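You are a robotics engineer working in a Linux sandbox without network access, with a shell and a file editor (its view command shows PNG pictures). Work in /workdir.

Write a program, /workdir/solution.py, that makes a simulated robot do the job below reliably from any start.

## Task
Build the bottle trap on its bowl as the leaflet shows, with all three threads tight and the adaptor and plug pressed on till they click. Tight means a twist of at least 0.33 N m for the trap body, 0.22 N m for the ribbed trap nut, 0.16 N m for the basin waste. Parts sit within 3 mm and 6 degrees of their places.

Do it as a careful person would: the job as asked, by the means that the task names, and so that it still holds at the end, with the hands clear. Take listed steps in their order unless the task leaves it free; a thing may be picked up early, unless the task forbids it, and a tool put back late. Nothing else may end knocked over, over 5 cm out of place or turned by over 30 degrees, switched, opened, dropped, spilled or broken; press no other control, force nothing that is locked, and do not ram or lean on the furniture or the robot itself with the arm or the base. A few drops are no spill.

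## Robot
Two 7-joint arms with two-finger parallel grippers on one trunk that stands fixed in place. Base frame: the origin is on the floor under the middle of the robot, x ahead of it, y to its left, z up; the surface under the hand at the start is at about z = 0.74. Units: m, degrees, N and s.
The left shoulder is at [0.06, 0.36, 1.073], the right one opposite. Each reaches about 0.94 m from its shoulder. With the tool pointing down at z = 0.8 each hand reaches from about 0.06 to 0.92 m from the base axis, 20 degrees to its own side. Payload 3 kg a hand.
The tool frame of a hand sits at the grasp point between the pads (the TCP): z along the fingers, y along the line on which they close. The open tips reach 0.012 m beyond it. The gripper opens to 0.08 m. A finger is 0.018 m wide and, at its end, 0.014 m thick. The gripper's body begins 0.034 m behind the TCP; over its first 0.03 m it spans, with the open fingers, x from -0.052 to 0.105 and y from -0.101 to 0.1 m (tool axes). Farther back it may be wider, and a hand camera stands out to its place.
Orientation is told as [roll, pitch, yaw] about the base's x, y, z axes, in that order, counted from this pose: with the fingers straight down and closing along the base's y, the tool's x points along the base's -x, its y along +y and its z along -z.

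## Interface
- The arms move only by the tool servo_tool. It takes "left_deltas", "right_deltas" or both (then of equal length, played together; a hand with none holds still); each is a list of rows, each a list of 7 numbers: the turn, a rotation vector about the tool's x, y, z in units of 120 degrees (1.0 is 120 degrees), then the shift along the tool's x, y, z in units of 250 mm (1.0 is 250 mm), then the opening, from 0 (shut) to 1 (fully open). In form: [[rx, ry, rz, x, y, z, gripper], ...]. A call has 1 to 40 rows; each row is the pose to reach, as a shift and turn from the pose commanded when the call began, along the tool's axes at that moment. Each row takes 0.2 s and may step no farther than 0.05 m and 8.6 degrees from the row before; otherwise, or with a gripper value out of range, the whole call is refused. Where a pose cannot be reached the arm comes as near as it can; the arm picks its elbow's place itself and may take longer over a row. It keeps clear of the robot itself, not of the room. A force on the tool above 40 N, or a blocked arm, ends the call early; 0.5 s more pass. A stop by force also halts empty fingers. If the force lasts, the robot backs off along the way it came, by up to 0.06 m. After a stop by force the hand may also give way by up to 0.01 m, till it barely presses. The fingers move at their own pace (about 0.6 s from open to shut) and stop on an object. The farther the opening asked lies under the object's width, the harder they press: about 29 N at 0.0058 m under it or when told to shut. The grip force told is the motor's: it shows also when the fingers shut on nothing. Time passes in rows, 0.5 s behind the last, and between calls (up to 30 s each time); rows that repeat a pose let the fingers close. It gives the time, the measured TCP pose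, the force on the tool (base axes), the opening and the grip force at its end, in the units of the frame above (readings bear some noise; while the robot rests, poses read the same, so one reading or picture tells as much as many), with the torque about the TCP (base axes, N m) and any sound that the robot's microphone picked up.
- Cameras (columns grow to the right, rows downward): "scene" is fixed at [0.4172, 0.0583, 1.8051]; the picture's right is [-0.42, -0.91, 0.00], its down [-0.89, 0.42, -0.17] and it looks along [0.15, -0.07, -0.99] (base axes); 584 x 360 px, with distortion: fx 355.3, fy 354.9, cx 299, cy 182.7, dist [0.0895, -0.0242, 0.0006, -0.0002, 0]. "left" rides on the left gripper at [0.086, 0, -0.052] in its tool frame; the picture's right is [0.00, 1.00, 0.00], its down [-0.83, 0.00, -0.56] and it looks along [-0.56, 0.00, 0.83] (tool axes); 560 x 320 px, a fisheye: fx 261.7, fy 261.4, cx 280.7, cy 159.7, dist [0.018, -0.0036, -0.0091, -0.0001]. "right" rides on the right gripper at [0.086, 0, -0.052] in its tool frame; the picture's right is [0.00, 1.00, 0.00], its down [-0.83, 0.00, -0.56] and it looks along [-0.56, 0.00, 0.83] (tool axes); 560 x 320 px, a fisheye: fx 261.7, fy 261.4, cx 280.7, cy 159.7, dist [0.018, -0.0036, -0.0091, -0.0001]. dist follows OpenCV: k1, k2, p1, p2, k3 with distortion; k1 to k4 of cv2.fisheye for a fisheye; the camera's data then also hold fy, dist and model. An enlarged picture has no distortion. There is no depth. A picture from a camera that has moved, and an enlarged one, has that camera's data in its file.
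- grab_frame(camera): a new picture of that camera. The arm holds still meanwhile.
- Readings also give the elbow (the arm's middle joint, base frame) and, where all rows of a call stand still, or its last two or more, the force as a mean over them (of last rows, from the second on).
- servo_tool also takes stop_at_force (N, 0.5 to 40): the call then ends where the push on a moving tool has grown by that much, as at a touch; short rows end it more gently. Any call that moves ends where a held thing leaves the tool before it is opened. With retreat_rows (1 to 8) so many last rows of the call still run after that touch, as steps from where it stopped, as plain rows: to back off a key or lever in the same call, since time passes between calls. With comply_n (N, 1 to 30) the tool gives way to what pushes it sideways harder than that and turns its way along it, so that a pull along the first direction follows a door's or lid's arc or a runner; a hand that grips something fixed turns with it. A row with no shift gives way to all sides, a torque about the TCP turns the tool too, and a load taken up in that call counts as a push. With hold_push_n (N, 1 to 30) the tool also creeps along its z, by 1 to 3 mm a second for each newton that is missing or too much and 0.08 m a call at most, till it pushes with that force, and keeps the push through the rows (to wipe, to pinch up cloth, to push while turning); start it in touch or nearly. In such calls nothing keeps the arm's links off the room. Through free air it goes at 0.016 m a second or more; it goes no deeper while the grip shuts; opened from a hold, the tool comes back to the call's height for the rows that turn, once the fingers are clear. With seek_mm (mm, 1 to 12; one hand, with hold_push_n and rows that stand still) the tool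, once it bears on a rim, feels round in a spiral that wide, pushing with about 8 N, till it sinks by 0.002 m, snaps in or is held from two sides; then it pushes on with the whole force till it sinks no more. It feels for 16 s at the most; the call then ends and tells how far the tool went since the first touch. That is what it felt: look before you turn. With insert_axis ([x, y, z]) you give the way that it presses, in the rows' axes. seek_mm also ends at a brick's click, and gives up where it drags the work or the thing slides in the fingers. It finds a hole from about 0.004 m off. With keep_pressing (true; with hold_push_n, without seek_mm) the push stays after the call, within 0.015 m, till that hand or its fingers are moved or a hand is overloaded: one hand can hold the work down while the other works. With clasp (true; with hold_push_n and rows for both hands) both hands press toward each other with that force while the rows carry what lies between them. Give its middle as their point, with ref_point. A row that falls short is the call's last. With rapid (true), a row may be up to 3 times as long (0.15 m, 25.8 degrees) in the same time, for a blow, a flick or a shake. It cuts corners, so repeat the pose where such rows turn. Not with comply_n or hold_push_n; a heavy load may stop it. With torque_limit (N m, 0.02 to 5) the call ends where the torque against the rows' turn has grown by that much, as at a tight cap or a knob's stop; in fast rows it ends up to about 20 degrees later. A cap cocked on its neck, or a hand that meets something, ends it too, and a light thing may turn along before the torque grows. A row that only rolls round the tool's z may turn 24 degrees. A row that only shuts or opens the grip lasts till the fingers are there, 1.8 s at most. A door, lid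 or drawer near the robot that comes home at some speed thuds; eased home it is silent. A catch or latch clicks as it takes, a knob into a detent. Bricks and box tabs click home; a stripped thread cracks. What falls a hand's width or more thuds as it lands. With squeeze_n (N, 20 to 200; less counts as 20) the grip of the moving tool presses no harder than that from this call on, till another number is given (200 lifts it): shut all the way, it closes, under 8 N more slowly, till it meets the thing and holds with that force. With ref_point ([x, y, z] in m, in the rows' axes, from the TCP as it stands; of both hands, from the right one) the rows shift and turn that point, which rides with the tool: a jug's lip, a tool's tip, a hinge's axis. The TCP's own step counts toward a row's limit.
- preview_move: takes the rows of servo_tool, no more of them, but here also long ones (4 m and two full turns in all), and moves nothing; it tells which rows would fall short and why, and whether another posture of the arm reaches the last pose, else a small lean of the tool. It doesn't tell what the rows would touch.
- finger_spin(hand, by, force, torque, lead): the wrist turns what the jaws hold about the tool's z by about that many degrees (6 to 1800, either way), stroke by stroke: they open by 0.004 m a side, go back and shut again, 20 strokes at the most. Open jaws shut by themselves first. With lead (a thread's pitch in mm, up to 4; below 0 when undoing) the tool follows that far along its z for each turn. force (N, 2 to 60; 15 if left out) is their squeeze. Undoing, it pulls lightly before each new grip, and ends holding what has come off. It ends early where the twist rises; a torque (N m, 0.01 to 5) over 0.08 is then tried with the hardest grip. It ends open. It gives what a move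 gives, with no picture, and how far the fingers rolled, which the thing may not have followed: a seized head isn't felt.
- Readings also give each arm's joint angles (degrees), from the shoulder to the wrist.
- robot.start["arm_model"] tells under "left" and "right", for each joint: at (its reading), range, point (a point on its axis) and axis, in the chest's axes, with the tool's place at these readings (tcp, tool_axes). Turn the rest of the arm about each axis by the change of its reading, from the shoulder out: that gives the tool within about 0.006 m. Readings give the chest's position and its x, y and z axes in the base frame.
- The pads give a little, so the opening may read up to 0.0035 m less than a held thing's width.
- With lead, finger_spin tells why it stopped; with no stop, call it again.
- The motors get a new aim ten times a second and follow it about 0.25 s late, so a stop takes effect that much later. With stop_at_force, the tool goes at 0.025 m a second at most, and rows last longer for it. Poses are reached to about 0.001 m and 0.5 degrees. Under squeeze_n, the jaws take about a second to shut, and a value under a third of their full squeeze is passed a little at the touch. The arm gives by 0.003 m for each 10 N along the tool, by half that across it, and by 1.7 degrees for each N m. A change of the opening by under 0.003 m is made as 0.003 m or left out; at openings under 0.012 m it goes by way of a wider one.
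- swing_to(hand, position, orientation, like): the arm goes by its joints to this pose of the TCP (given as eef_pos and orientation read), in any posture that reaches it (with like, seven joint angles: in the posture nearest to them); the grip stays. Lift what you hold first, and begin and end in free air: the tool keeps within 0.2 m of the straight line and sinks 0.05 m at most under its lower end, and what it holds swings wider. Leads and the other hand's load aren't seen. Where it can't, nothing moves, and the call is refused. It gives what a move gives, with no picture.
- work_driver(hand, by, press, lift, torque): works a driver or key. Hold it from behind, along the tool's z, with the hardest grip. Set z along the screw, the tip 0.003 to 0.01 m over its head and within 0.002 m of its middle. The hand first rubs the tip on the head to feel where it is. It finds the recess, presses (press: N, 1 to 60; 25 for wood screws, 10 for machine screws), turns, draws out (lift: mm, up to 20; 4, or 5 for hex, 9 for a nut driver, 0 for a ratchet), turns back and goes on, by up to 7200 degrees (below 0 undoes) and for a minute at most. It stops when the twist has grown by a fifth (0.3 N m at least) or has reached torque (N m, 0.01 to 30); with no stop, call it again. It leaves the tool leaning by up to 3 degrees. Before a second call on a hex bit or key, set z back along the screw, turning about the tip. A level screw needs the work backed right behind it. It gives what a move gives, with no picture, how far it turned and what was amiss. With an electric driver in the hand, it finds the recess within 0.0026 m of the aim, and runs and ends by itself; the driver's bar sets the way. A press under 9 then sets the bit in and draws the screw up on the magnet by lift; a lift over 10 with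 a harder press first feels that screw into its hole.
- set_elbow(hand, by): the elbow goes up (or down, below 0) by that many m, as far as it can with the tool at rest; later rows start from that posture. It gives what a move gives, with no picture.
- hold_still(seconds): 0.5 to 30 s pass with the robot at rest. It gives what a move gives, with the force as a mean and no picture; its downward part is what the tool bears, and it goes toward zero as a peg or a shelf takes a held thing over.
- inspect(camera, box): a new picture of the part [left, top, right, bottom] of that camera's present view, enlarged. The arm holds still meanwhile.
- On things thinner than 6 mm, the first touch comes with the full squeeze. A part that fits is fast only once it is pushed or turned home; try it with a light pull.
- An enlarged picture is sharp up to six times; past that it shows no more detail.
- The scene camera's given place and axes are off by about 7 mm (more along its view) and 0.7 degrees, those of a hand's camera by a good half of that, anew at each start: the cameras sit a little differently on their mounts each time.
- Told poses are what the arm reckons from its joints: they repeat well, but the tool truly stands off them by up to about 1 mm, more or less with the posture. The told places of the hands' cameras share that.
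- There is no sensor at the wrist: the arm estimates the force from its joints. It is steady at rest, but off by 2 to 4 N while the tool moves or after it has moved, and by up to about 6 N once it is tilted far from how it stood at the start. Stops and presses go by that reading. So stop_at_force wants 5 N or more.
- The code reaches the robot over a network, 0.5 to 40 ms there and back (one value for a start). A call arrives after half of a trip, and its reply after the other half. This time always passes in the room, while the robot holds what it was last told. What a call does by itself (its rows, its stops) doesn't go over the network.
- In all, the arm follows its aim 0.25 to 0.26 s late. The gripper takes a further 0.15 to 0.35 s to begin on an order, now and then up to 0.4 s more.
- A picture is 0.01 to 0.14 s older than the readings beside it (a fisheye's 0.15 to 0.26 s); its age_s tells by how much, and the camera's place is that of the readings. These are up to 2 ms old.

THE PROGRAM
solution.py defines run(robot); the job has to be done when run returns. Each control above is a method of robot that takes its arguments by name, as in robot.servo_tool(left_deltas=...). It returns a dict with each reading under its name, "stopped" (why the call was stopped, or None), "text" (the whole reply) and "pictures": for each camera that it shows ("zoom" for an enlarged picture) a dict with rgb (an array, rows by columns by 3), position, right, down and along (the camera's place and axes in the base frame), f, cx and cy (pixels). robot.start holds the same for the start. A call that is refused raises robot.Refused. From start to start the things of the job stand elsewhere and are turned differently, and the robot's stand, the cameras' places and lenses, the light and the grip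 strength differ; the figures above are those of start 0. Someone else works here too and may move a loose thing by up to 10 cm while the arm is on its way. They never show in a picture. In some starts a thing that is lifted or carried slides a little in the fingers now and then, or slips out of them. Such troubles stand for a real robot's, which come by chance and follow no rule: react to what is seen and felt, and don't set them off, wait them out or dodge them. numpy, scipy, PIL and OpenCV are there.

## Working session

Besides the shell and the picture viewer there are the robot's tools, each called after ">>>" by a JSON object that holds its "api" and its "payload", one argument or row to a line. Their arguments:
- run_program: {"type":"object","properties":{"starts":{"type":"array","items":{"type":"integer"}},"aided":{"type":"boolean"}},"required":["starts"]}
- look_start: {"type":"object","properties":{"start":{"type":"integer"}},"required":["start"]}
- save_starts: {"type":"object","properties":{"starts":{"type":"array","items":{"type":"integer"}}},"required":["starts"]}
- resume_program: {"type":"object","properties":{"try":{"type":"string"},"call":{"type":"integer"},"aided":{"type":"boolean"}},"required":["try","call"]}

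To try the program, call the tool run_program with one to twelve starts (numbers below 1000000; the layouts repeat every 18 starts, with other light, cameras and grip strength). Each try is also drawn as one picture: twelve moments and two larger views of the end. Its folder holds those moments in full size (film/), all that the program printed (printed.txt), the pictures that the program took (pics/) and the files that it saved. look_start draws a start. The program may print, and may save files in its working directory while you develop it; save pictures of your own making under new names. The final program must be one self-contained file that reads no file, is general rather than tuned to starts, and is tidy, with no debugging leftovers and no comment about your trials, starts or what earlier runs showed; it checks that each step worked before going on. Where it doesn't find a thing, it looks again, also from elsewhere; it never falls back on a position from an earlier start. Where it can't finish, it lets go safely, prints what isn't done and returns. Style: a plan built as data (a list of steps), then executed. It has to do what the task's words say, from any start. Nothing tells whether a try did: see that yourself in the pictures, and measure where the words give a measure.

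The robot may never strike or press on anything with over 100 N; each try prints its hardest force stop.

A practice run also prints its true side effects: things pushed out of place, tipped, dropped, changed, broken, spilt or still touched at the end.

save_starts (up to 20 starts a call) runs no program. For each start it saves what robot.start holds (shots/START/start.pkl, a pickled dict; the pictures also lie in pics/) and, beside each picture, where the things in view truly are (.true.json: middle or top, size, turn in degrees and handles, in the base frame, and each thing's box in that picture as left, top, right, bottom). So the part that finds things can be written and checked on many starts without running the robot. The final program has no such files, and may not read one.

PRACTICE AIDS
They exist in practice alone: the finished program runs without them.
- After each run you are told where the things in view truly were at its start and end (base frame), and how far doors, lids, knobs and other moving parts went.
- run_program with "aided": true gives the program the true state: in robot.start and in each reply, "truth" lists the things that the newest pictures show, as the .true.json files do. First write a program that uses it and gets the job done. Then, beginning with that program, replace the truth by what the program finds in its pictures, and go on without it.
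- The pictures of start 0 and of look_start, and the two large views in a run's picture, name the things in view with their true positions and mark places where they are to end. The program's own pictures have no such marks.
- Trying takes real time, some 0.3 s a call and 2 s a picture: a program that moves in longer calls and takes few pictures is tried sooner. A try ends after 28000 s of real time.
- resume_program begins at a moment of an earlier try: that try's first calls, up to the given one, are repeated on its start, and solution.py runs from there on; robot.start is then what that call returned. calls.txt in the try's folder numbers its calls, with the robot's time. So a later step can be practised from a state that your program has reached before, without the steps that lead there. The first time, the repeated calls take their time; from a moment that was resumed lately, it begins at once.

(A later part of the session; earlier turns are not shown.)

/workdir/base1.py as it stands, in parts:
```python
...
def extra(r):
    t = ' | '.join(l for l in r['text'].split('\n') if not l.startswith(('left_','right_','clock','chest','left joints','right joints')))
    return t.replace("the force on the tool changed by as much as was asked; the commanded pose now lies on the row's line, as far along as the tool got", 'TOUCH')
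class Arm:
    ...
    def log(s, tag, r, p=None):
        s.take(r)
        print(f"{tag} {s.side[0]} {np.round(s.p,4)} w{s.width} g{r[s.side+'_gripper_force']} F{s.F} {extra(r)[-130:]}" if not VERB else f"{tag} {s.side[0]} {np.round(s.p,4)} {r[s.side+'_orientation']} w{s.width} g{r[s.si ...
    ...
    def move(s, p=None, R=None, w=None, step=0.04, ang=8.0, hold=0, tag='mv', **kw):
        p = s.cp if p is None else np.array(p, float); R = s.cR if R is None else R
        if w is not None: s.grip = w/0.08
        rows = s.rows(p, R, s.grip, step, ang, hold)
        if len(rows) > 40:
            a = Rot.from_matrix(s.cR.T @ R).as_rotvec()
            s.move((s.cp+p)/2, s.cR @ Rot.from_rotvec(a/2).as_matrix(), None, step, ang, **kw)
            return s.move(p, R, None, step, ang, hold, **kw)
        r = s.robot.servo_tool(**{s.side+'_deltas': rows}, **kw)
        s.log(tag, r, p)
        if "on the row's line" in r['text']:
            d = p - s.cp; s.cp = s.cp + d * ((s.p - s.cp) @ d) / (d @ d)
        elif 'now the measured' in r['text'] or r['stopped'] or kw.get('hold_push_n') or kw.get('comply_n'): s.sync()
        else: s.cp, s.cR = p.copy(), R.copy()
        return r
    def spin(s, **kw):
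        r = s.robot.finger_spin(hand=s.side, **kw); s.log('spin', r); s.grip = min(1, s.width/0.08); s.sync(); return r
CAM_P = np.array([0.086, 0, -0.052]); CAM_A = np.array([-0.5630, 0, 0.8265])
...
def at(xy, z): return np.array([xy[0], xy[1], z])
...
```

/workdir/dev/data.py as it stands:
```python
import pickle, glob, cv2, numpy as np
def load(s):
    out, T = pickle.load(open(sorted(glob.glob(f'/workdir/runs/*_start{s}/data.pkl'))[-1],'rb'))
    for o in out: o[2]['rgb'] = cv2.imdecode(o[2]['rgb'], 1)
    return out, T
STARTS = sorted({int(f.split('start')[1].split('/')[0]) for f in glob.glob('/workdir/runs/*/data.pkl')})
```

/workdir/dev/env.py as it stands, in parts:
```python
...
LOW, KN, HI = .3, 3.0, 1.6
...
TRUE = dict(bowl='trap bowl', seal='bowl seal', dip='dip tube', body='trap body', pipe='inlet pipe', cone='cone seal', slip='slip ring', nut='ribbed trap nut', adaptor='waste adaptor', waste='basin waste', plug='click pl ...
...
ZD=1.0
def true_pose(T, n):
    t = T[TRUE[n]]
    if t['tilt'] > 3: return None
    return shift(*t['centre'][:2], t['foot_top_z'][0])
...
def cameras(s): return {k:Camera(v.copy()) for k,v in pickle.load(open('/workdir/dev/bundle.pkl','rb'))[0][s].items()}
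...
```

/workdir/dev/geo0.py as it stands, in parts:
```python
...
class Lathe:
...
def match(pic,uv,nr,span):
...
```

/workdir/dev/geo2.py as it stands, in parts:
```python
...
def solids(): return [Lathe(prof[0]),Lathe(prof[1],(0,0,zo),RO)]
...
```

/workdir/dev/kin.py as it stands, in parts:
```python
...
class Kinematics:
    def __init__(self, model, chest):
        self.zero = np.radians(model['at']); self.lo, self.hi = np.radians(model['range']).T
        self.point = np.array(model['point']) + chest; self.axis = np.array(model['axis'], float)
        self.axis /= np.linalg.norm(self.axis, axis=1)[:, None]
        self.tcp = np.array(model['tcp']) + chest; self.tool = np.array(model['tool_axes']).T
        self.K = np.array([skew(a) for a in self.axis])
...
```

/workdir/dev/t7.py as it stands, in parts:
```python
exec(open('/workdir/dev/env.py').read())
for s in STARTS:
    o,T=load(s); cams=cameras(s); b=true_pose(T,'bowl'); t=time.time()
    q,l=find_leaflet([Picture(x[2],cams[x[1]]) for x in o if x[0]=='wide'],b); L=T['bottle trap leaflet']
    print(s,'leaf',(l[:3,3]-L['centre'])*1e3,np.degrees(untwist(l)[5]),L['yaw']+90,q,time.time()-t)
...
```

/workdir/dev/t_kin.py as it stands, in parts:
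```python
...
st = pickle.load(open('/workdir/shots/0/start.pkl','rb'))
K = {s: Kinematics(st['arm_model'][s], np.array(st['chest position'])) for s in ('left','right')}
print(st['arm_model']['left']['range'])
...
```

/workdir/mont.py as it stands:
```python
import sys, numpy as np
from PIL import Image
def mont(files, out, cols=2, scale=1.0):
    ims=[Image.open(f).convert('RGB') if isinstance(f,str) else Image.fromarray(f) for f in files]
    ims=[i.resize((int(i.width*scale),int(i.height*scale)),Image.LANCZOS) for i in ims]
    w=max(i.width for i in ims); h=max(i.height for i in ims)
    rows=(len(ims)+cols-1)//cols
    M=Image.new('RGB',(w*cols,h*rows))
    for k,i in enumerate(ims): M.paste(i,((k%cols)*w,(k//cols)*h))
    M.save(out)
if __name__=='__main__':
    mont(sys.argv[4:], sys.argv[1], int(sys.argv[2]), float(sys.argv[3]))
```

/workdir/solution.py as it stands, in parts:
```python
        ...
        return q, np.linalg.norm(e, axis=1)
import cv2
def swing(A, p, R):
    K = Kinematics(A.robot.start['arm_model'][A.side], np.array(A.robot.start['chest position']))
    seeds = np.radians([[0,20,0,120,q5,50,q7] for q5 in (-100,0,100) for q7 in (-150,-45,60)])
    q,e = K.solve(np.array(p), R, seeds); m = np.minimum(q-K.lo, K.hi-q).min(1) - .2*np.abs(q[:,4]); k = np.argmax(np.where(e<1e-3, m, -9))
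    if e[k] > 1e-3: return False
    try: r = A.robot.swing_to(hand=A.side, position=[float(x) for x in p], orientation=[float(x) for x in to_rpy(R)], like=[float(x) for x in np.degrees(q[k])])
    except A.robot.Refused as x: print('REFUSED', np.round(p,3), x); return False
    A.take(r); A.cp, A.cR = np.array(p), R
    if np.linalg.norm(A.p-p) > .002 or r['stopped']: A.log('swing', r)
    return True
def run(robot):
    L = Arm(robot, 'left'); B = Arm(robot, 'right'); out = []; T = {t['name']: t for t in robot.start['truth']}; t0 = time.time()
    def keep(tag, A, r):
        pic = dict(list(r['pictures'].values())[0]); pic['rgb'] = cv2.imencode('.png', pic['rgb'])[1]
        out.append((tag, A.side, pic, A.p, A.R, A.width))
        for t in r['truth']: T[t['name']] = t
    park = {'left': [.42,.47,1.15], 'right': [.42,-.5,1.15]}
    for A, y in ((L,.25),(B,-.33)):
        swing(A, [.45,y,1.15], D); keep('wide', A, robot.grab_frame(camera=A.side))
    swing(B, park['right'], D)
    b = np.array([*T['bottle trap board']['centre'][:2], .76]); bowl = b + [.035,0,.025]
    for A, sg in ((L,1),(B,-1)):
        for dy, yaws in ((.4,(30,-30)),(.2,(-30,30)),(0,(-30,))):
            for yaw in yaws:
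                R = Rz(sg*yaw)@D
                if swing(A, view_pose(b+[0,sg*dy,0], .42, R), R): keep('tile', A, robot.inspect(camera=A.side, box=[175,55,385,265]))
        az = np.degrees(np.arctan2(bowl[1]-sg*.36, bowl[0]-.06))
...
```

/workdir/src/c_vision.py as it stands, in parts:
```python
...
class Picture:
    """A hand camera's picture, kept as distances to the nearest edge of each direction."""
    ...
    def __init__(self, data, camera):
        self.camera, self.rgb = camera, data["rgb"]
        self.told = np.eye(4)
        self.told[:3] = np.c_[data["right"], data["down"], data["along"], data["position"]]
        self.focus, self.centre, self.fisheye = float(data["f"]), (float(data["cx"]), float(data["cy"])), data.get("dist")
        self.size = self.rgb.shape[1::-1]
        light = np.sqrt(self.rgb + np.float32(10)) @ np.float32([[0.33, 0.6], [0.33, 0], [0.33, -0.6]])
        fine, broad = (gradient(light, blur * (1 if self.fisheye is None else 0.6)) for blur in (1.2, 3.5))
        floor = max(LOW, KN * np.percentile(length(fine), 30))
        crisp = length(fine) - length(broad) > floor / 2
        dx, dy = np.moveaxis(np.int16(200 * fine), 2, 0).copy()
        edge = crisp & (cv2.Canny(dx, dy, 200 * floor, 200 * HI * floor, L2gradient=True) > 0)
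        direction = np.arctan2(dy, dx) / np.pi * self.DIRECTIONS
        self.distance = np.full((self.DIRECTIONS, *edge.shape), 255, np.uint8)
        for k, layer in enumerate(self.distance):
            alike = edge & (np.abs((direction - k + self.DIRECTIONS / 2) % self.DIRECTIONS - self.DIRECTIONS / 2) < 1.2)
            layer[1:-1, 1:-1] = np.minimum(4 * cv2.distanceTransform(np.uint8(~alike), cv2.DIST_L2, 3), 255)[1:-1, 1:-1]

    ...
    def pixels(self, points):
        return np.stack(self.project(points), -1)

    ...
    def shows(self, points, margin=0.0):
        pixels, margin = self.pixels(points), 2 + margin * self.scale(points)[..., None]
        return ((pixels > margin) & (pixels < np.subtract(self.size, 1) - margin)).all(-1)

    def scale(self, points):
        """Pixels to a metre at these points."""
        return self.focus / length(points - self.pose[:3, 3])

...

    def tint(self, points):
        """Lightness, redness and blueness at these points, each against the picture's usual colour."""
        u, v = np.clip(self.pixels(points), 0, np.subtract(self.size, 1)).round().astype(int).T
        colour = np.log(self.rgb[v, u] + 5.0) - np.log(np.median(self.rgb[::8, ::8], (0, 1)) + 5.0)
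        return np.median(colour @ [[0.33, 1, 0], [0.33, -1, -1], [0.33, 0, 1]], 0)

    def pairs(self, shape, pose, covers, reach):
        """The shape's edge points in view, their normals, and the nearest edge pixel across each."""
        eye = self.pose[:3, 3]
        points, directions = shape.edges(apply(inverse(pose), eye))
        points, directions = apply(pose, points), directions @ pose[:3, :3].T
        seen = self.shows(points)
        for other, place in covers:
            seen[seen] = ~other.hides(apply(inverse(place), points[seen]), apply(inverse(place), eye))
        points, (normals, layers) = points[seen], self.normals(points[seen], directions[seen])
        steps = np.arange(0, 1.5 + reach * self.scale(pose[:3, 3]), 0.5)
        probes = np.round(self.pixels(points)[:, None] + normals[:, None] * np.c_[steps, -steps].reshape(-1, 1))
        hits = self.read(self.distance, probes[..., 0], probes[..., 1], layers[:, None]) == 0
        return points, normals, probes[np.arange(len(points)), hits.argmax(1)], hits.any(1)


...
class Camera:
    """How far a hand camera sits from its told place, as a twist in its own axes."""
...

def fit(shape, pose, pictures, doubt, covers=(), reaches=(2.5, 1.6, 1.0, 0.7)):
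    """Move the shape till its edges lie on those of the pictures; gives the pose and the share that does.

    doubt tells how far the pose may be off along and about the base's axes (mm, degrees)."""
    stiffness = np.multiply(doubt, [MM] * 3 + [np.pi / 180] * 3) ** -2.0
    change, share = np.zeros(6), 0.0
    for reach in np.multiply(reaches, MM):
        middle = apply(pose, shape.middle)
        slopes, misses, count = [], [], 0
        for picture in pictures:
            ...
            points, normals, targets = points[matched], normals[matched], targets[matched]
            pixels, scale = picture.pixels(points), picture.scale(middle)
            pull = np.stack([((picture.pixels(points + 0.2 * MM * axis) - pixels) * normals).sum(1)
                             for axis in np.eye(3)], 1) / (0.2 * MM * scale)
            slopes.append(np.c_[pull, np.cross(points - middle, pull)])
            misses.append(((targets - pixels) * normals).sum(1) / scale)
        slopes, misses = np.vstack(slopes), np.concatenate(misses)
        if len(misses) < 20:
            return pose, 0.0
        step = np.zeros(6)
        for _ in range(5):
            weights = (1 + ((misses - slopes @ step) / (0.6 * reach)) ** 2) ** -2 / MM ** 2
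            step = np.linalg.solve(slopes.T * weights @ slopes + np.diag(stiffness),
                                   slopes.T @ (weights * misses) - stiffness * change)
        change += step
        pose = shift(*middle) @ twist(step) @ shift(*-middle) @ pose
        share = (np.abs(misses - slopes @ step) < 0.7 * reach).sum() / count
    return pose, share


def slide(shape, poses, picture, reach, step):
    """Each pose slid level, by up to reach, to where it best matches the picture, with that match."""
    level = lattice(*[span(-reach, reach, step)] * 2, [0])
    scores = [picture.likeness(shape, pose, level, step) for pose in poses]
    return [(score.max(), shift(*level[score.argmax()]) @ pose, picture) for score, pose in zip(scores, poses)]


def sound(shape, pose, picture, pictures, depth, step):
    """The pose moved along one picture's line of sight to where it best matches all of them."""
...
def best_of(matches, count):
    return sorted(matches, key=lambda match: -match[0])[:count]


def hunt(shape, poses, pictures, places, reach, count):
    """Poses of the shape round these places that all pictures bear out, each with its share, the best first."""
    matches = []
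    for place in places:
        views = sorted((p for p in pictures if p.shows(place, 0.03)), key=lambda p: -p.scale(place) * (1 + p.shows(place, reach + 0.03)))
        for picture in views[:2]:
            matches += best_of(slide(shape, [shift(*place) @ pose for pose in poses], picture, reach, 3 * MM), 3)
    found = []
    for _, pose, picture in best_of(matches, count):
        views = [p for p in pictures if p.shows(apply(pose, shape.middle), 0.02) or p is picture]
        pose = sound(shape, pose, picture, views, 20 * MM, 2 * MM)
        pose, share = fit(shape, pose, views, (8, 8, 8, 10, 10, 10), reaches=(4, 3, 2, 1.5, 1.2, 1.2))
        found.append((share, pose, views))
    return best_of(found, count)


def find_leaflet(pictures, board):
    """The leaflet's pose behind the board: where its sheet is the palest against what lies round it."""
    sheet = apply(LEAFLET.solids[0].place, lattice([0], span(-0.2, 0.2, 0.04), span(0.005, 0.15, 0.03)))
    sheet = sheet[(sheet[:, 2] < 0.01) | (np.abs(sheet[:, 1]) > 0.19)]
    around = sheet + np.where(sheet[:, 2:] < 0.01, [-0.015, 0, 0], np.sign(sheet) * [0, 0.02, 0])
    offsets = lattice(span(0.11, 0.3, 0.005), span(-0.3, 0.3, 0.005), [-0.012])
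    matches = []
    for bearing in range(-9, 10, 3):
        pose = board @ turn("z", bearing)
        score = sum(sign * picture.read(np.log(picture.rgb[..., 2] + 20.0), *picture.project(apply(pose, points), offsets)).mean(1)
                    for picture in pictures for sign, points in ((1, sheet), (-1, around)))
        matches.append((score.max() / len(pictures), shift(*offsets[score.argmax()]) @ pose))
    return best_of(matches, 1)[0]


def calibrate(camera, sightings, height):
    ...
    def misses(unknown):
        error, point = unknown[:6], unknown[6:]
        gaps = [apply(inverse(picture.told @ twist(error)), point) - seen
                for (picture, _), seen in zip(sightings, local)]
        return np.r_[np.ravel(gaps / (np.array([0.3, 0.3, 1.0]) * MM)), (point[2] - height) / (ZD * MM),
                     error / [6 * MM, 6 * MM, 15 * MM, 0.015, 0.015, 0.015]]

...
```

```bash
cd /workdir; python3 - <<'E'
s=open('src/a_geometry.py').read()
s=s.replace("from dataclasses import dataclass\nfrom scipy.ndimage import maximum_filter\n","")
s=s.replace("import cv2\nimport numpy as np\n","from dataclasses import dataclass\nfrom functools import lru_cache\nfrom itertools import islice\n\nimport cv2\nimport numpy as np\n")
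s=s.replace('''def length(vectors):''','''def aligned(pose, target):
    """The pose moved onto the target's axis and foot with the least turn."""
    swing = Rotation.align_vectors([target[:3, 2]], [pose[:3, 2]])[0].as_rotvec()
    return moved_to(twist([0, 0, 0, *swing]) @ pose, target[:3, 3])


def apart(first, second):
    """The distance and the degrees between two poses."""
    change = untwist(inverse(first) @ second)
    return length(change[:3]), np.degrees(length(change[3:]))


def near(first, second, distance, degrees):
    return all(np.less(apart(first, second), (distance, degrees)))


def between(first, second, share):
    return first @ twist(share * untwist(inverse(first) @ second))


def length(vectors):''')
s=s.replace('''    def __init__(self, low, high, place=np.eye(4)):''','''    def __init__(self, low, high, place=np.eye(4), grain=3):''')
s=s.replace("span(a, b, 4 * MM) for a, b in zip(self.low","span(a, b, grain * MM) for a, b in zip(self.low")
s=s.replace('''        self.height = solids[0].skin[:, 2].max()
        self.middle = UP * self.height / 2''','''        self.height = solids[0].skin[:, 2].max()
        self.middle = UP * self.height / 2''')
open('src/a_geometry.py','w').write(s)

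s=open('src/c_vision.py').read()
a=s.index("    def tint("); b=s.index("    def pairs(")
s=s[:a]+'''    def colour(self, points):
        """The usual lightness, redness and blueness at those of the points that are in view."""
        u, v = self.pixels(points)[self.shows(points)].round().astype(int).T
        return np.median(np.log(self.rgb[v, u] + 5.0) @ [[0.33, 1, 0], [0.33, -1, -1], [0.33, 0, 1]], 0)

'''+s[b:]
a=s.index("def hunt("); b=s.index("def find_leaflet(")
s=s[:a]+'''def match(shape, guesses, picture, covers, reach, depth, doubt):
    """The share and pose of the shape's best match near these guesses in one close picture."""
    starts = best_of(slide(shape, guesses, picture, reach, 1.5 * MM), 3)
    return best_of([fit(shape, sound(shape, pose, picture, [picture], depth, MM), [picture], doubt, covers)
                    for _, pose, _ in starts], 1)[0]


def hunt(part, stances, pictures, places, wood, taken):
    """The share and pose of a part's best match round these places, away from those that are taken."""
    shape, starts, found = part.shape, [], []
    for place in places:
        views = [picture for picture in pictures if picture.shows(place, 0.02)]
        for picture in sorted(views, key=lambda view: -view.scale(place) * (1 + view.shows(place, 0.07)))[:2]:
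            starts += best_of(slide(shape, [shift(*place) @ stance for stance in stances], picture, 0.045, 3 * MM), 4)
    starts = [start for start in starts if not taken(apply(start[1], shape.middle))]
    for _, pose, picture in best_of(starts, 6 if len(stances) == 1 else 14):
        views = [view for view in pictures if view is picture or view.shows(apply(pose, shape.middle), 0.025)]
        pose = fit(shape, sound(shape, pose, picture, views, 20 * MM, 2 * MM), views, (8, 8, 8, 10, 10, 10),
                   reaches=(4, 3, 2, 1.5))[1]
        shares = [0.0]
        for view in views:
            share, seen = fit(shape, pose, [view], (1, 1, 0.3, 1, 1, 1), reaches=(2, 1.2, 1.0))
            if share > 0.3 and view.shows(wood).any() and part.looks_like(view.colour(apply(seen, shape.skin)) - view.colour(wood)):
                shares.append(share)
        shares.sort(reverse=True)
        found.append((np.mean(shares[:2]) if len(views) > 1 else 0.8 * shares[0], pose))
    return best_of(found + [(0.0, None)], 1)[0]


def find_board(pictures):
    """The share and pose of the board's best match in wide pictures."""
    guesses = [shift(0.63, 0, TABLE + 0.012) @ turn("z", bearing) for bearing in range(-12, 13, 3)]
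    starts = [start for picture in pictures for start in best_of(slide(BOARD, guesses, picture, 0.25, 7 * MM), 2)]
    share, pose = best_of([fit(BOARD, pose, pictures, (20, 20, 0.1, 0.01, 0.01, 3), reaches=(10, 7, 5, 4))
                           for _, pose, _ in starts], 1)[0]
    return share, aligned(pose, shift(*pose[:2, 3], TABLE + 0.012))


'''+s[b:]
s=s.replace("gives the pose and the share that does.","gives the share that does, and the pose.").replace("return pose, 0.0","return 0.0, pose").replace("    return pose, share\n","    return share, pose\n")
s=s.replace("max(LOW, KN * np","max(0.3, 3 * np").replace("200 * HI * floor","320 * floor").replace("(ZD * MM)","MM")
open('src/c_vision.py','w').write(s)
E
cat > src/b_parts.py <<'E'
# ---------------------------------------------------------------- the kit

TABLE = 0.74
WHITE = (-0.45, -0.4, 0.04), (2, 0.06, 0.5)
GREY = (-1.4, -0.4, 0.06), (0.25, 0.06, 0.5)
BLACK = (-3, -0.4, -0.1), (-0.4, 0.15, 0.6)
CHROME = (-0.9, -0.4, 0.05), (2, 0.06, 0.6)
BLUE = (-1.5, -1.5, 0.35), (1, -0.15, 2)
RED = (-1.5, 0.25, -0.4), (1, 2, 0.4)


@dataclass(frozen=True)
class Part:
    """tint bounds its lightness, redness and blueness against the board. top and foot are the bands
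    (radius, height in mm) that the jaws take from either end; a ring is pinched at the radius wall."""
    title: str
    tint: tuple
    shape: Shape
    top: tuple = None
    foot: tuple = None
    wall: float = None

    def looks_like(self, tint):
        return bool(np.all((self.tint[0] < tint) & (tint < self.tint[1])))


PARTS = {
    "bowl": Part("bowl", WHITE, Shape(Lathe(
        (0, 10), (27, 10), (27, 39.4), (24, 39.4), (24, 51), (21.5, 51), (21.5, 13.5), (0, 13.5)))),
    "cone": Part("cone seal", BLUE, Shape(Lathe((16.4, 0), (19.1, 0), (20, 4.1), (16.4, 4.1))), wall=16.6),
    "slip": Part("slip ring", RED, Shape(Lathe((16.4, 0), (20, 0), (20, 2.6), (16.4, 2.6))), top=(20, 3.5), wall=16.6),
    "adaptor": Part("adaptor", BLACK, Shape(Lathe(
        (16.3, 0), (21, 0), (21, 21.5), (24.4, 21.5), (24.4, 35.1), (20, 35.1), (20, 21.7), (12.9, 21.7), (12.9, 18.1),
        (16.3, 18.1))), top=(24.4, 28), foot=(21, 6)),
    "seal": Part("bowl seal", BLACK, Shape(Lathe((24.3, 0.2), (28, 0.2), (28, 2.5), (24.3, 2.5))), wall=24.5),
    "pipe": Part("inlet pipe", WHITE, Shape(Lathe((13.9, 0), (16.1, 0), (16.1, 87.1), (13.9, 87.1))), top=(16, 73)),
    "body": Part("trap body", WHITE, Shape(
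        Lathe((25.5, 0), (28.4, 0), (28.4, 14.1), (27.6, 14.1), (27.6, 52), (20, 60), (20, 75.9), (17.3, 75.9),
              (17.3, 59.2), (25.5, 51)),
        Lathe((14, 22), (16.6, 22), (16.6, 42), (19.3, 42), (19.3, 56), (15.7, 56), (15.7, 44.3), (14, 44.3),
              place=shift(0, 0, 0.035) @ turn("y", 90))), top=(20, 70), foot=(28.4, 5)),
    "dip": Part("dip tube", GREY, Shape(Lathe(
        (10.6, 0), (13, 0), (13, 32), (23.5, 32), (23.5, 33.8), (16, 33.8), (16, 47.5), (12.5, 47.5), (12.5, 34.4),
        (10.6, 34.4))), top=(16, 44.5), foot=(13, 8)),
    "waste": Part("basin waste", CHROME, Shape(Lathe(
        (17.6, 0), (20.2, 0), (20.2, 45.7), (29.1, 45.7), (29.1, 47.1), (19, 47.1), (17.6, 44.1))),
        top=(29.1, 45), foot=(20.2, 8)),
    "nut": Part("trap nut", WHITE, Shape(Lathe(
        (20.9, 0), (24.4, 0), (24.4, 18.7), (16.3, 18.7), (16.3, 17), (20.9, 17))), top=(24.4, 15), foot=(24.4, 4)),
    "plug": Part("plug", CHROME, Shape(Lathe(
        (0, 0), (6.3, 0), (6.3, 23.8), (26, 23.8), (26, 30.9), (23.5, 33.5), (0, 33.5))), top=(26, 32), foot=(6.3, 8)),
}

# The board's origin is the foot of its bowl. Each ring is laid out on a peg.
BOARD = Shape(Box((-183, -430, -12), (113, 430, 0)), Box((-183, 423, 0), (113, 430, 9)),
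              Box((-183, -430, 0), (113, -423, 9)), Box((-50, 325, 0), (-10, 365, 27)))
PEGS = [Lathe((0, 0), (base, 0), (base, 9), (boss, 9), (boss, 12.4), (0, 12.4), place=shift(x * MM, y * MM, 0))
        for x, y, base, boss in ((-110, 250, 25.8, 22.4), (-110, -150, 17.8, 15), (60, 150, 17.8, 15))]
SOCKET = Lathe((27, 0), (36, 0), (36, 10), (27, 10))
LEAFLET = Shape(Box((0, -210, 0), (1, 210, 305), place=turn("y", 30)))
E
cat > src/d_arms.py <<'E'
# ---------------------------------------------------------------- the arms

DOWN = turn("y", 180)
LENS = np.array([0.086, 0, -0.052])
WIDEST = 0.08
HAND = np.vstack([Box(low, high, grain=8).skin for low, high in (
    ((-23, -101, -112), (23, 101, -34)), ((-54, -18, -84), (-23, 18, -46)), ((74, -18, -88), (113, 18, -48)),
    ((23, -18, -104), (85, 18, -72)), ((-40, -100, -160), (40, 100, -112)), ((-50, -50, -260), (50, 50, -112)))])


class Mishap(Exception):
    """Something did not go as meant; the step may try again."""


@lru_cache(maxsize=None)
def fingers(millimetres):
    """The fingers at that opening, in the tool's frame."""
    half = millimetres / 2
    return Shape(*(Box((-width, half, low), (width, half + thick, high), place=turn("z", side))
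                   for side in (0, 180)
                   for width, thick, low, high in ((6, 12, 9, 12), (9, 15, -3, 9), (10, 20, -15, -3), (11, 26, -34, -15))))


def gripper(opening):
    return np.vstack([HAND, fingers(round(opening / MM)).skin])


def viewpoint(point, distance, bearing, lean, slant=34):
    """The tool's pose that has the point that far from its camera, slant degrees off the fingers' line."""
    sight = turn("y", -slant)[:3, 2]
    return shift(*point) @ turn("z", bearing) @ turn("y", lean) @ DOWN @ shift(*(-LENS - distance * sight))


class Linkage:
    """An arm's joints, to tell beforehand which poses it reaches and how easily."""
    SEEDS = np.radians([[0, 20, 0, 120, roll, 50, spin] for roll in (-100, 0, 100) for spin in (-150, -45, 60)])

    def __init__(self, model, chest):
        self.rest, (self.low, self.high) = np.radians(model["at"]), np.radians(model["range"]).T
        self.points, self.axes = apply(chest, np.array(model["point"])), unit(np.array(model["axis"])) @ chest[:3, :3].T
        self.tool = np.eye(4)
        self.tool[:3] = chest[:3] @ np.r_[np.c_[np.transpose(model["tool_axes"]), model["tcp"]], [[0, 0, 0, 1]]]

    def forward(self, joints):
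        """For each posture the tool's pose, and each joint's place and axis."""
        turned, moved = np.tile(np.eye(3), (len(joints), 1, 1)), np.zeros((len(joints), 3))
        places, axes = [], []
        for point, axis, angles in zip(self.points, self.axes, (joints - self.rest).T):
            places.append(moved + turned @ point)
            axes.append(turned @ axis)
            turned = turned @ Rotation.from_rotvec(angles[:, None] * axis).as_matrix()
            moved = places[-1] - turned @ point
        poses = np.tile(np.eye(4), (len(joints), 1, 1))
        poses[:, :3, :3], poses[:, :3, 3] = turned, moved
        return poses @ self.tool, np.stack(places, 1), np.stack(axes, 1)

    def solve(self, goals):
        """For each goal a posture with the elbow up, and its strain: infinite where there is none."""
        joints, goals = np.tile(self.SEEDS, (len(goals), 1)), np.repeat(goals, len(self.SEEDS), 0)
        for left in range(36, 0, -1):
            poses, places, axes = self.forward(joints)
            miss = np.c_[goals[:, :3, 3] - poses[:, :3, 3],
                         0.3 * Rotation.from_matrix(goals[:, :3, :3] @ poses[:, :3, :3].transpose(0, 2, 1)).as_rotvec()]
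            slopes = np.concatenate([np.cross(axes, poses[:, None, :3, 3] - places), 0.3 * axes], 2)
            wish = 0.5 * (np.maximum(self.low + 0.3 - joints, 0) - np.maximum(joints - self.high + 0.3, 0))
            wish[:, 2] -= 0.3 * joints[:, 2]
            wish *= left > 5
            rest = (miss - (wish[:, None] @ slopes)[:, 0])[..., None]
            step = wish + (slopes @ np.linalg.solve(slopes.transpose(0, 2, 1) @ slopes + 2e-4 * np.eye(6), rest))[..., 0]
            joints = np.clip(joints + step / np.maximum(1, np.abs(step).max(1, keepdims=True) / 0.4), self.low, self.high)
        room = np.degrees(np.minimum(joints - self.low, self.high - joints))
        stretch = length(places[:, 5] - places[:, 1])
        strain = (np.maximum(0, 40 - np.delete(room, 3, 1)).sum(1) / 20 + np.maximum(0, stretch - 0.64) / 0.04
                  + np.maximum(0, 0.45 - joints[:, 5]) * 5 + 0.3 * np.abs(joints[:, 4]) + np.abs(joints[:, 2]))
        strain[(length(miss) > MM) | (room.min(1) < 12) | (stretch > 0.712)] = np.inf
        best = strain.reshape(-1, len(self.SEEDS)).argmin(1) + np.arange(0, len(goals), len(self.SEEDS))
        return joints[best], strain[best]


@dataclass
class Load:
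    """A part in the fingers: its pose in the tool's frame and the opening that it leaves."""
    name: str
    pose: np.ndarray
    width: float


class Arm:
    """One arm's controls. pose is the measured pose of its tool, aim the commanded one."""

    def __init__(self, robot, side):
        self.robot, self.side, self.sign = robot, side, 1 if side == "left" else -1
        chest = shift(*robot.start["chest position"])
        chest[:3, :3] = np.transpose(robot.start["chest axes"])
        self.linkage = Linkage(robot.start["arm_model"][side], chest)
        self.camera, self.load, self.engaged = Camera(np.zeros(6)), None, False
        self.home = shift(0.33, 0.58 * self.sign, 1.15) @ turn("z", 35 * self.sign) @ DOWN
        self.read(robot.start)
        self.aim, self.opening = self.pose, min(self.width, WIDEST)

    def read(self, reply):
        self.pose = shift(*reply[f"{self.side}_eef_pos"]) @ turn("xyz", reply[f"{self.side}_orientation"]) @ DOWN
        self.joints, self.width = np.radians(reply[f"{self.side}_joint angles"]), reply[f"{self.side}_width"]
        self.twist = np.dot(reply[f"{self.side}_torque"], self.pose[:3, 2])

    def call(self, control, **arguments):
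        try:
            reply = getattr(self.robot, control)(**arguments)
        except self.robot.Refused as refusal:
            raise Mishap(f"{control} was refused: {refusal}") from None
        self.read(reply)
        return reply

    def check_load(self, reply):
        if self.load and ("left the tool" in reply["text"] or self.width < 0.5 * self.load.width):
            title, self.load = PARTS[self.load.name].title, None
            raise Mishap(f"the {title} slipped out of the fingers")

    def follow(self, poses, **options):
        """Play these poses as rows; gives the last reply."""
        for first in range(0, len(poses), 40):
            start, batch = self.aim, poses[first:first + 40]
            changes = [untwist(inverse(start) @ pose) for pose in batch]
            rows = [[*np.degrees(change[3:]) / 120, *change[:3] / 0.25, self.opening / WIDEST] for change in changes]
            reply = self.call("servo_tool", **{f"{self.side}_deltas": np.array(rows).tolist()}, **options)
            self.aim = batch[-1]
            if "on the row's line" in reply["text"]:
                way = unit(batch[-1][:3, 3] - start[:3, 3])
                self.aim = moved_to(self.aim, start[:3, 3] + way * np.dot(self.pose[:3, 3] - start[:3, 3], way))
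            elif reply["stopped"] or not near(self.pose, batch[-1], 5 * MM, 4):
                self.aim = self.pose
            self.check_load(reply)
            if self.aim is not batch[-1]:
                break
        return reply

    def rows_to(self, goal, step, start=None):
        start = self.aim if start is None else start
        distance, degrees = apart(start, goal)
        count = max(1, int(np.ceil(max(distance / step, degrees / 7))))
        return [between(start, goal, (k + 1) / count) for k in range(count)]

    def glide(self, poses):
        """Go through free air along these rows; tells whether the tool got there."""
        reply = self.follow(poses + poses[-1:])
        if reply["stopped"] and "reach" not in reply["stopped"]:
            raise Mishap(f"the {self.side} arm was stopped: {reply['stopped']}")
        if not near(self.pose, self.aim, MM, 0.7):
            self.aim = self.pose
        return near(self.pose, poses[-1], 5 * MM, 3)

    def move(self, goal, step=0.03):
        if not self.glide(self.rows_to(goal, step)):
            raise Mishap(f"the {self.side} arm fell short")

    def swing(self, goal, joints):
        orientation = Rotation.from_matrix((goal @ DOWN)[:3, :3]).as_euler("xyz", degrees=True)
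        reply = self.call("swing_to", hand=self.side, position=goal[:3, 3].tolist(), orientation=orientation.tolist(),
                          like=np.degrees(joints).tolist())
        self.aim = goal if near(self.pose, goal, MM, 0.7) else self.pose
        self.check_load(reply)

    def feel(self, goal, force=6, step=3 * MM):
        """Go straight toward the goal till the tool meets that force; gives the reply."""
        return self.follow(self.rows_to(goal, step), stop_at_force=force)

    def set_jaws(self, opening, squeeze=200):
        self.opening, self.load = min(opening, WIDEST), None
        self.follow([self.aim] * 3, squeeze_n=squeeze)

    def spin(self, **arguments):
        reply = self.call("finger_spin", hand=self.side, **arguments)
        self.aim, self.opening = self.pose, min(self.width, WIDEST)
        return reply

    def look(self, point, radius):
        """An enlarged picture of what lies within that radius of the point."""
        x, y, z = apply(inverse(self.pose @ shift(*LENS) @ turn("y", -34.3)), point)
        lens = self.robot.start["pictures"][self.side]
        size = np.array(lens["rgb"].shape[1::-1])
        centre = unit(np.array([y, -x])) * np.arctan2(np.hypot(x, y), z) * lens["f"] + (lens["cx"], lens["cy"])
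        half = np.clip(lens["f"] * np.arctan(radius / length(np.array([x, y, z]))), 47, size[1] / 2 - 1)
        centre = np.clip(centre, half, size - half)
        box = np.r_[centre - half, centre + half].astype(int).tolist()
        return Picture(self.call("inspect", camera=self.side, box=box)["pictures"]["zoom"], self.camera)

    def look_wide(self):
        return Picture(self.call("grab_frame", camera=self.side)["pictures"][self.side], self.camera)


class Relief:
    """The heights of all that stands on the table. What is clear of it can go straight up and down."""
    CELL, CORNER, SIZE = 2 * MM, (0.1, -0.9), (600, 900)

    def __init__(self, points, floor):
        self.heights, self.grown = np.full(self.SIZE, floor, np.float32), {}
        np.maximum.at(self.heights, self.cells(points), np.float32(points[:, 2]))

    def cells(self, points):
        return tuple(np.clip((points[..., k] - self.CORNER[k]) / self.CELL, 0, self.SIZE[k] - 1).astype(int) for k in (0, 1))

    def height(self, points, margin):
        """The greatest height within that margin of each point."""
        size = 2 * round(margin / self.CELL) + 1
        if size not in self.grown:
            self.grown[size] = cv2.dilate(self.heights, cv2.getStructuringElement(cv2.MORPH_ELLIPSE, (size, size)))
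        return self.grown[size][self.cells(points)]

    def clearance(self, poses, points, margin):
        """For each pose, how far these points of the tool could still sink."""
        clouds = (apply(pose, points) for pose in poses)
        return np.array([(cloud[:, 2] - self.height(cloud, margin)).min() for cloud in clouds])
E
cat > dev/t8.py <<'E'
exec(open('/workdir/dev/env.py').read())
exec(open('/workdir/src/d_arms.py').read())
print(len(HAND), len(gripper(.05)))
for s in STARTS:
    o,T=load(s); cams=cameras(s); b=true_pose(T,'bowl'); t=time.time()
    q,bb=find_board([Picture(x[2],Camera(np.zeros(6))) for x in o if x[0]=='wide']); print(s,'board',q,untwist(inverse(b)@bb)*[1e3,1e3,1e3,57,57,57],time.time()-t)
    pics=[Picture(x[2],cams[x[1]]) for x in o if x[0]=='tile']
    places=apply(b,lattice(span(-.22,.22,.09),span(-.5,.5,.09),[0])); wood=apply(b,lattice(span(-.17,.1,.02),span(-.41,.41,.02),[0]))
    known={'bowl':apply(b,UP*.025)}; L=T['bottle trap leaflet']['centre']
    taken=lambda p: any(length((p-k)[:2])<.03 for k in known.values()) or (p[0]>L[0]-.105 and abs(p[1]-L[1])<.22)
    line=''
    for rnd in (0,1):
      for n,P in PARTS.items():
        if n in known: continue
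        S=P.shape; t=time.time(); c=np.array(T[TRUE[n]]['centre'])
        st=S.resting([20,160]) if rnd else [p for p in S.resting([]) if (tilt(p)<1 if n!='body' else 80<tilt(p)<100)]
        q,pose=hunt(P,st,pics,places,wood,taken); ok=pose is not None and length(apply(pose,S.middle)-c)<(.02 if n=='body' else .007)
        line+=f"{n}{'*' if rnd else ''} {q:.2f}{'' if ok else ' WRONG'}{'/%.0f'%tilt(pose) if ok else ''}{' %.0fs'%(time.time()-t) if time.time()-t>2 else ''}; "
        if q>.55: known[n]=apply(pose,S.middle)
    print('   ',line)
E
sed -i 's/^def true_pose/SHAPES={n:p.shape for n,p in PARTS.items()}\ndef true_pose/' dev/env.py; python3 dev/t8.py
```

```text
3674 5302
109 board 0.5766641735228123 [-2.14  0.57  0.    0.    0.    0.04] 0.6904158592224121
    cone 0.91/1; slip 0.65/1; adaptor 0.69/2; seal 0.76/0; pipe 0.92/0; body 0.69/90 10s; dip 0.79/1; waste 0.78/0; nut 0.85/0; plug 0.77/0; 
111 board 0.6239554317548747 [-3.89  1.21  0.   -0.   -0.    0.17] 0.5613741874694824
    cone 0.94/1; slip 0.76/1; adaptor 0.74/0; seal 0.79/2; pipe 0.84/0; body 0.00 WRONG 6s; dip 0.43 WRONG; waste 0.74/0; nut 0.87/0; plug 0.76/2; body* 0.19 WRONG 25s; dip* 0.55/179 9s; 
112 board 0.4825425246195166 [-4.61 -4.54  0.    0.   -0.    0.2 ] 0.6348814964294434
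    cone 0.88/2; slip 0.50/3; adaptor 0.68/1; seal 0.71/2; pipe 0.86/0; body 0.60/90 6s; dip 0.80/1; waste 0.77/1; nut 0.36 WRONG; plug 0.74/0; slip* 0.56/178 6s; nut* 0.59 WRONG 7s; 
115 board 0.5726047904191617 [-3.55 -2.06  0.    0.    0.   -0.07] 0.594796895980835
    cone 0.96/1; slip 0.66/3; adaptor 0.70/0; seal 0.73/2; pipe 0.88/0; body 0.51/92 6s; dip 0.78/0; waste 0.77/1; nut 0.16 WRONG; plug 0.67/1; body* 0.51/92 22s; nut* 0.22 WRONG 7s; 
116 board 0.649962602842184 [-0.06 -2.26  0.   -0.    0.   -0.17] 0.7104840278625488
    cone 0.90/2; slip 0.69/1; adaptor 0.67/1; seal 0.72/0; pipe 0.93/0; body 0.63/91 7s; dip 0.81/0; waste 0.74/1; nut 0.86/0; plug 0.79/1; 
121 board 0.5099526066350711 [-3.08  0.86  0.    0.   -0.   -0.84] 0.6404459476470947
    cone 0.91/2; slip 0.61/2; adaptor 0.70/0; seal 0.73/1; pipe 0.94/0; body 0.63/91 7s; dip 0.75/1; waste 0.69/0; nut 0.84/0; plug 0.73/0; 
```

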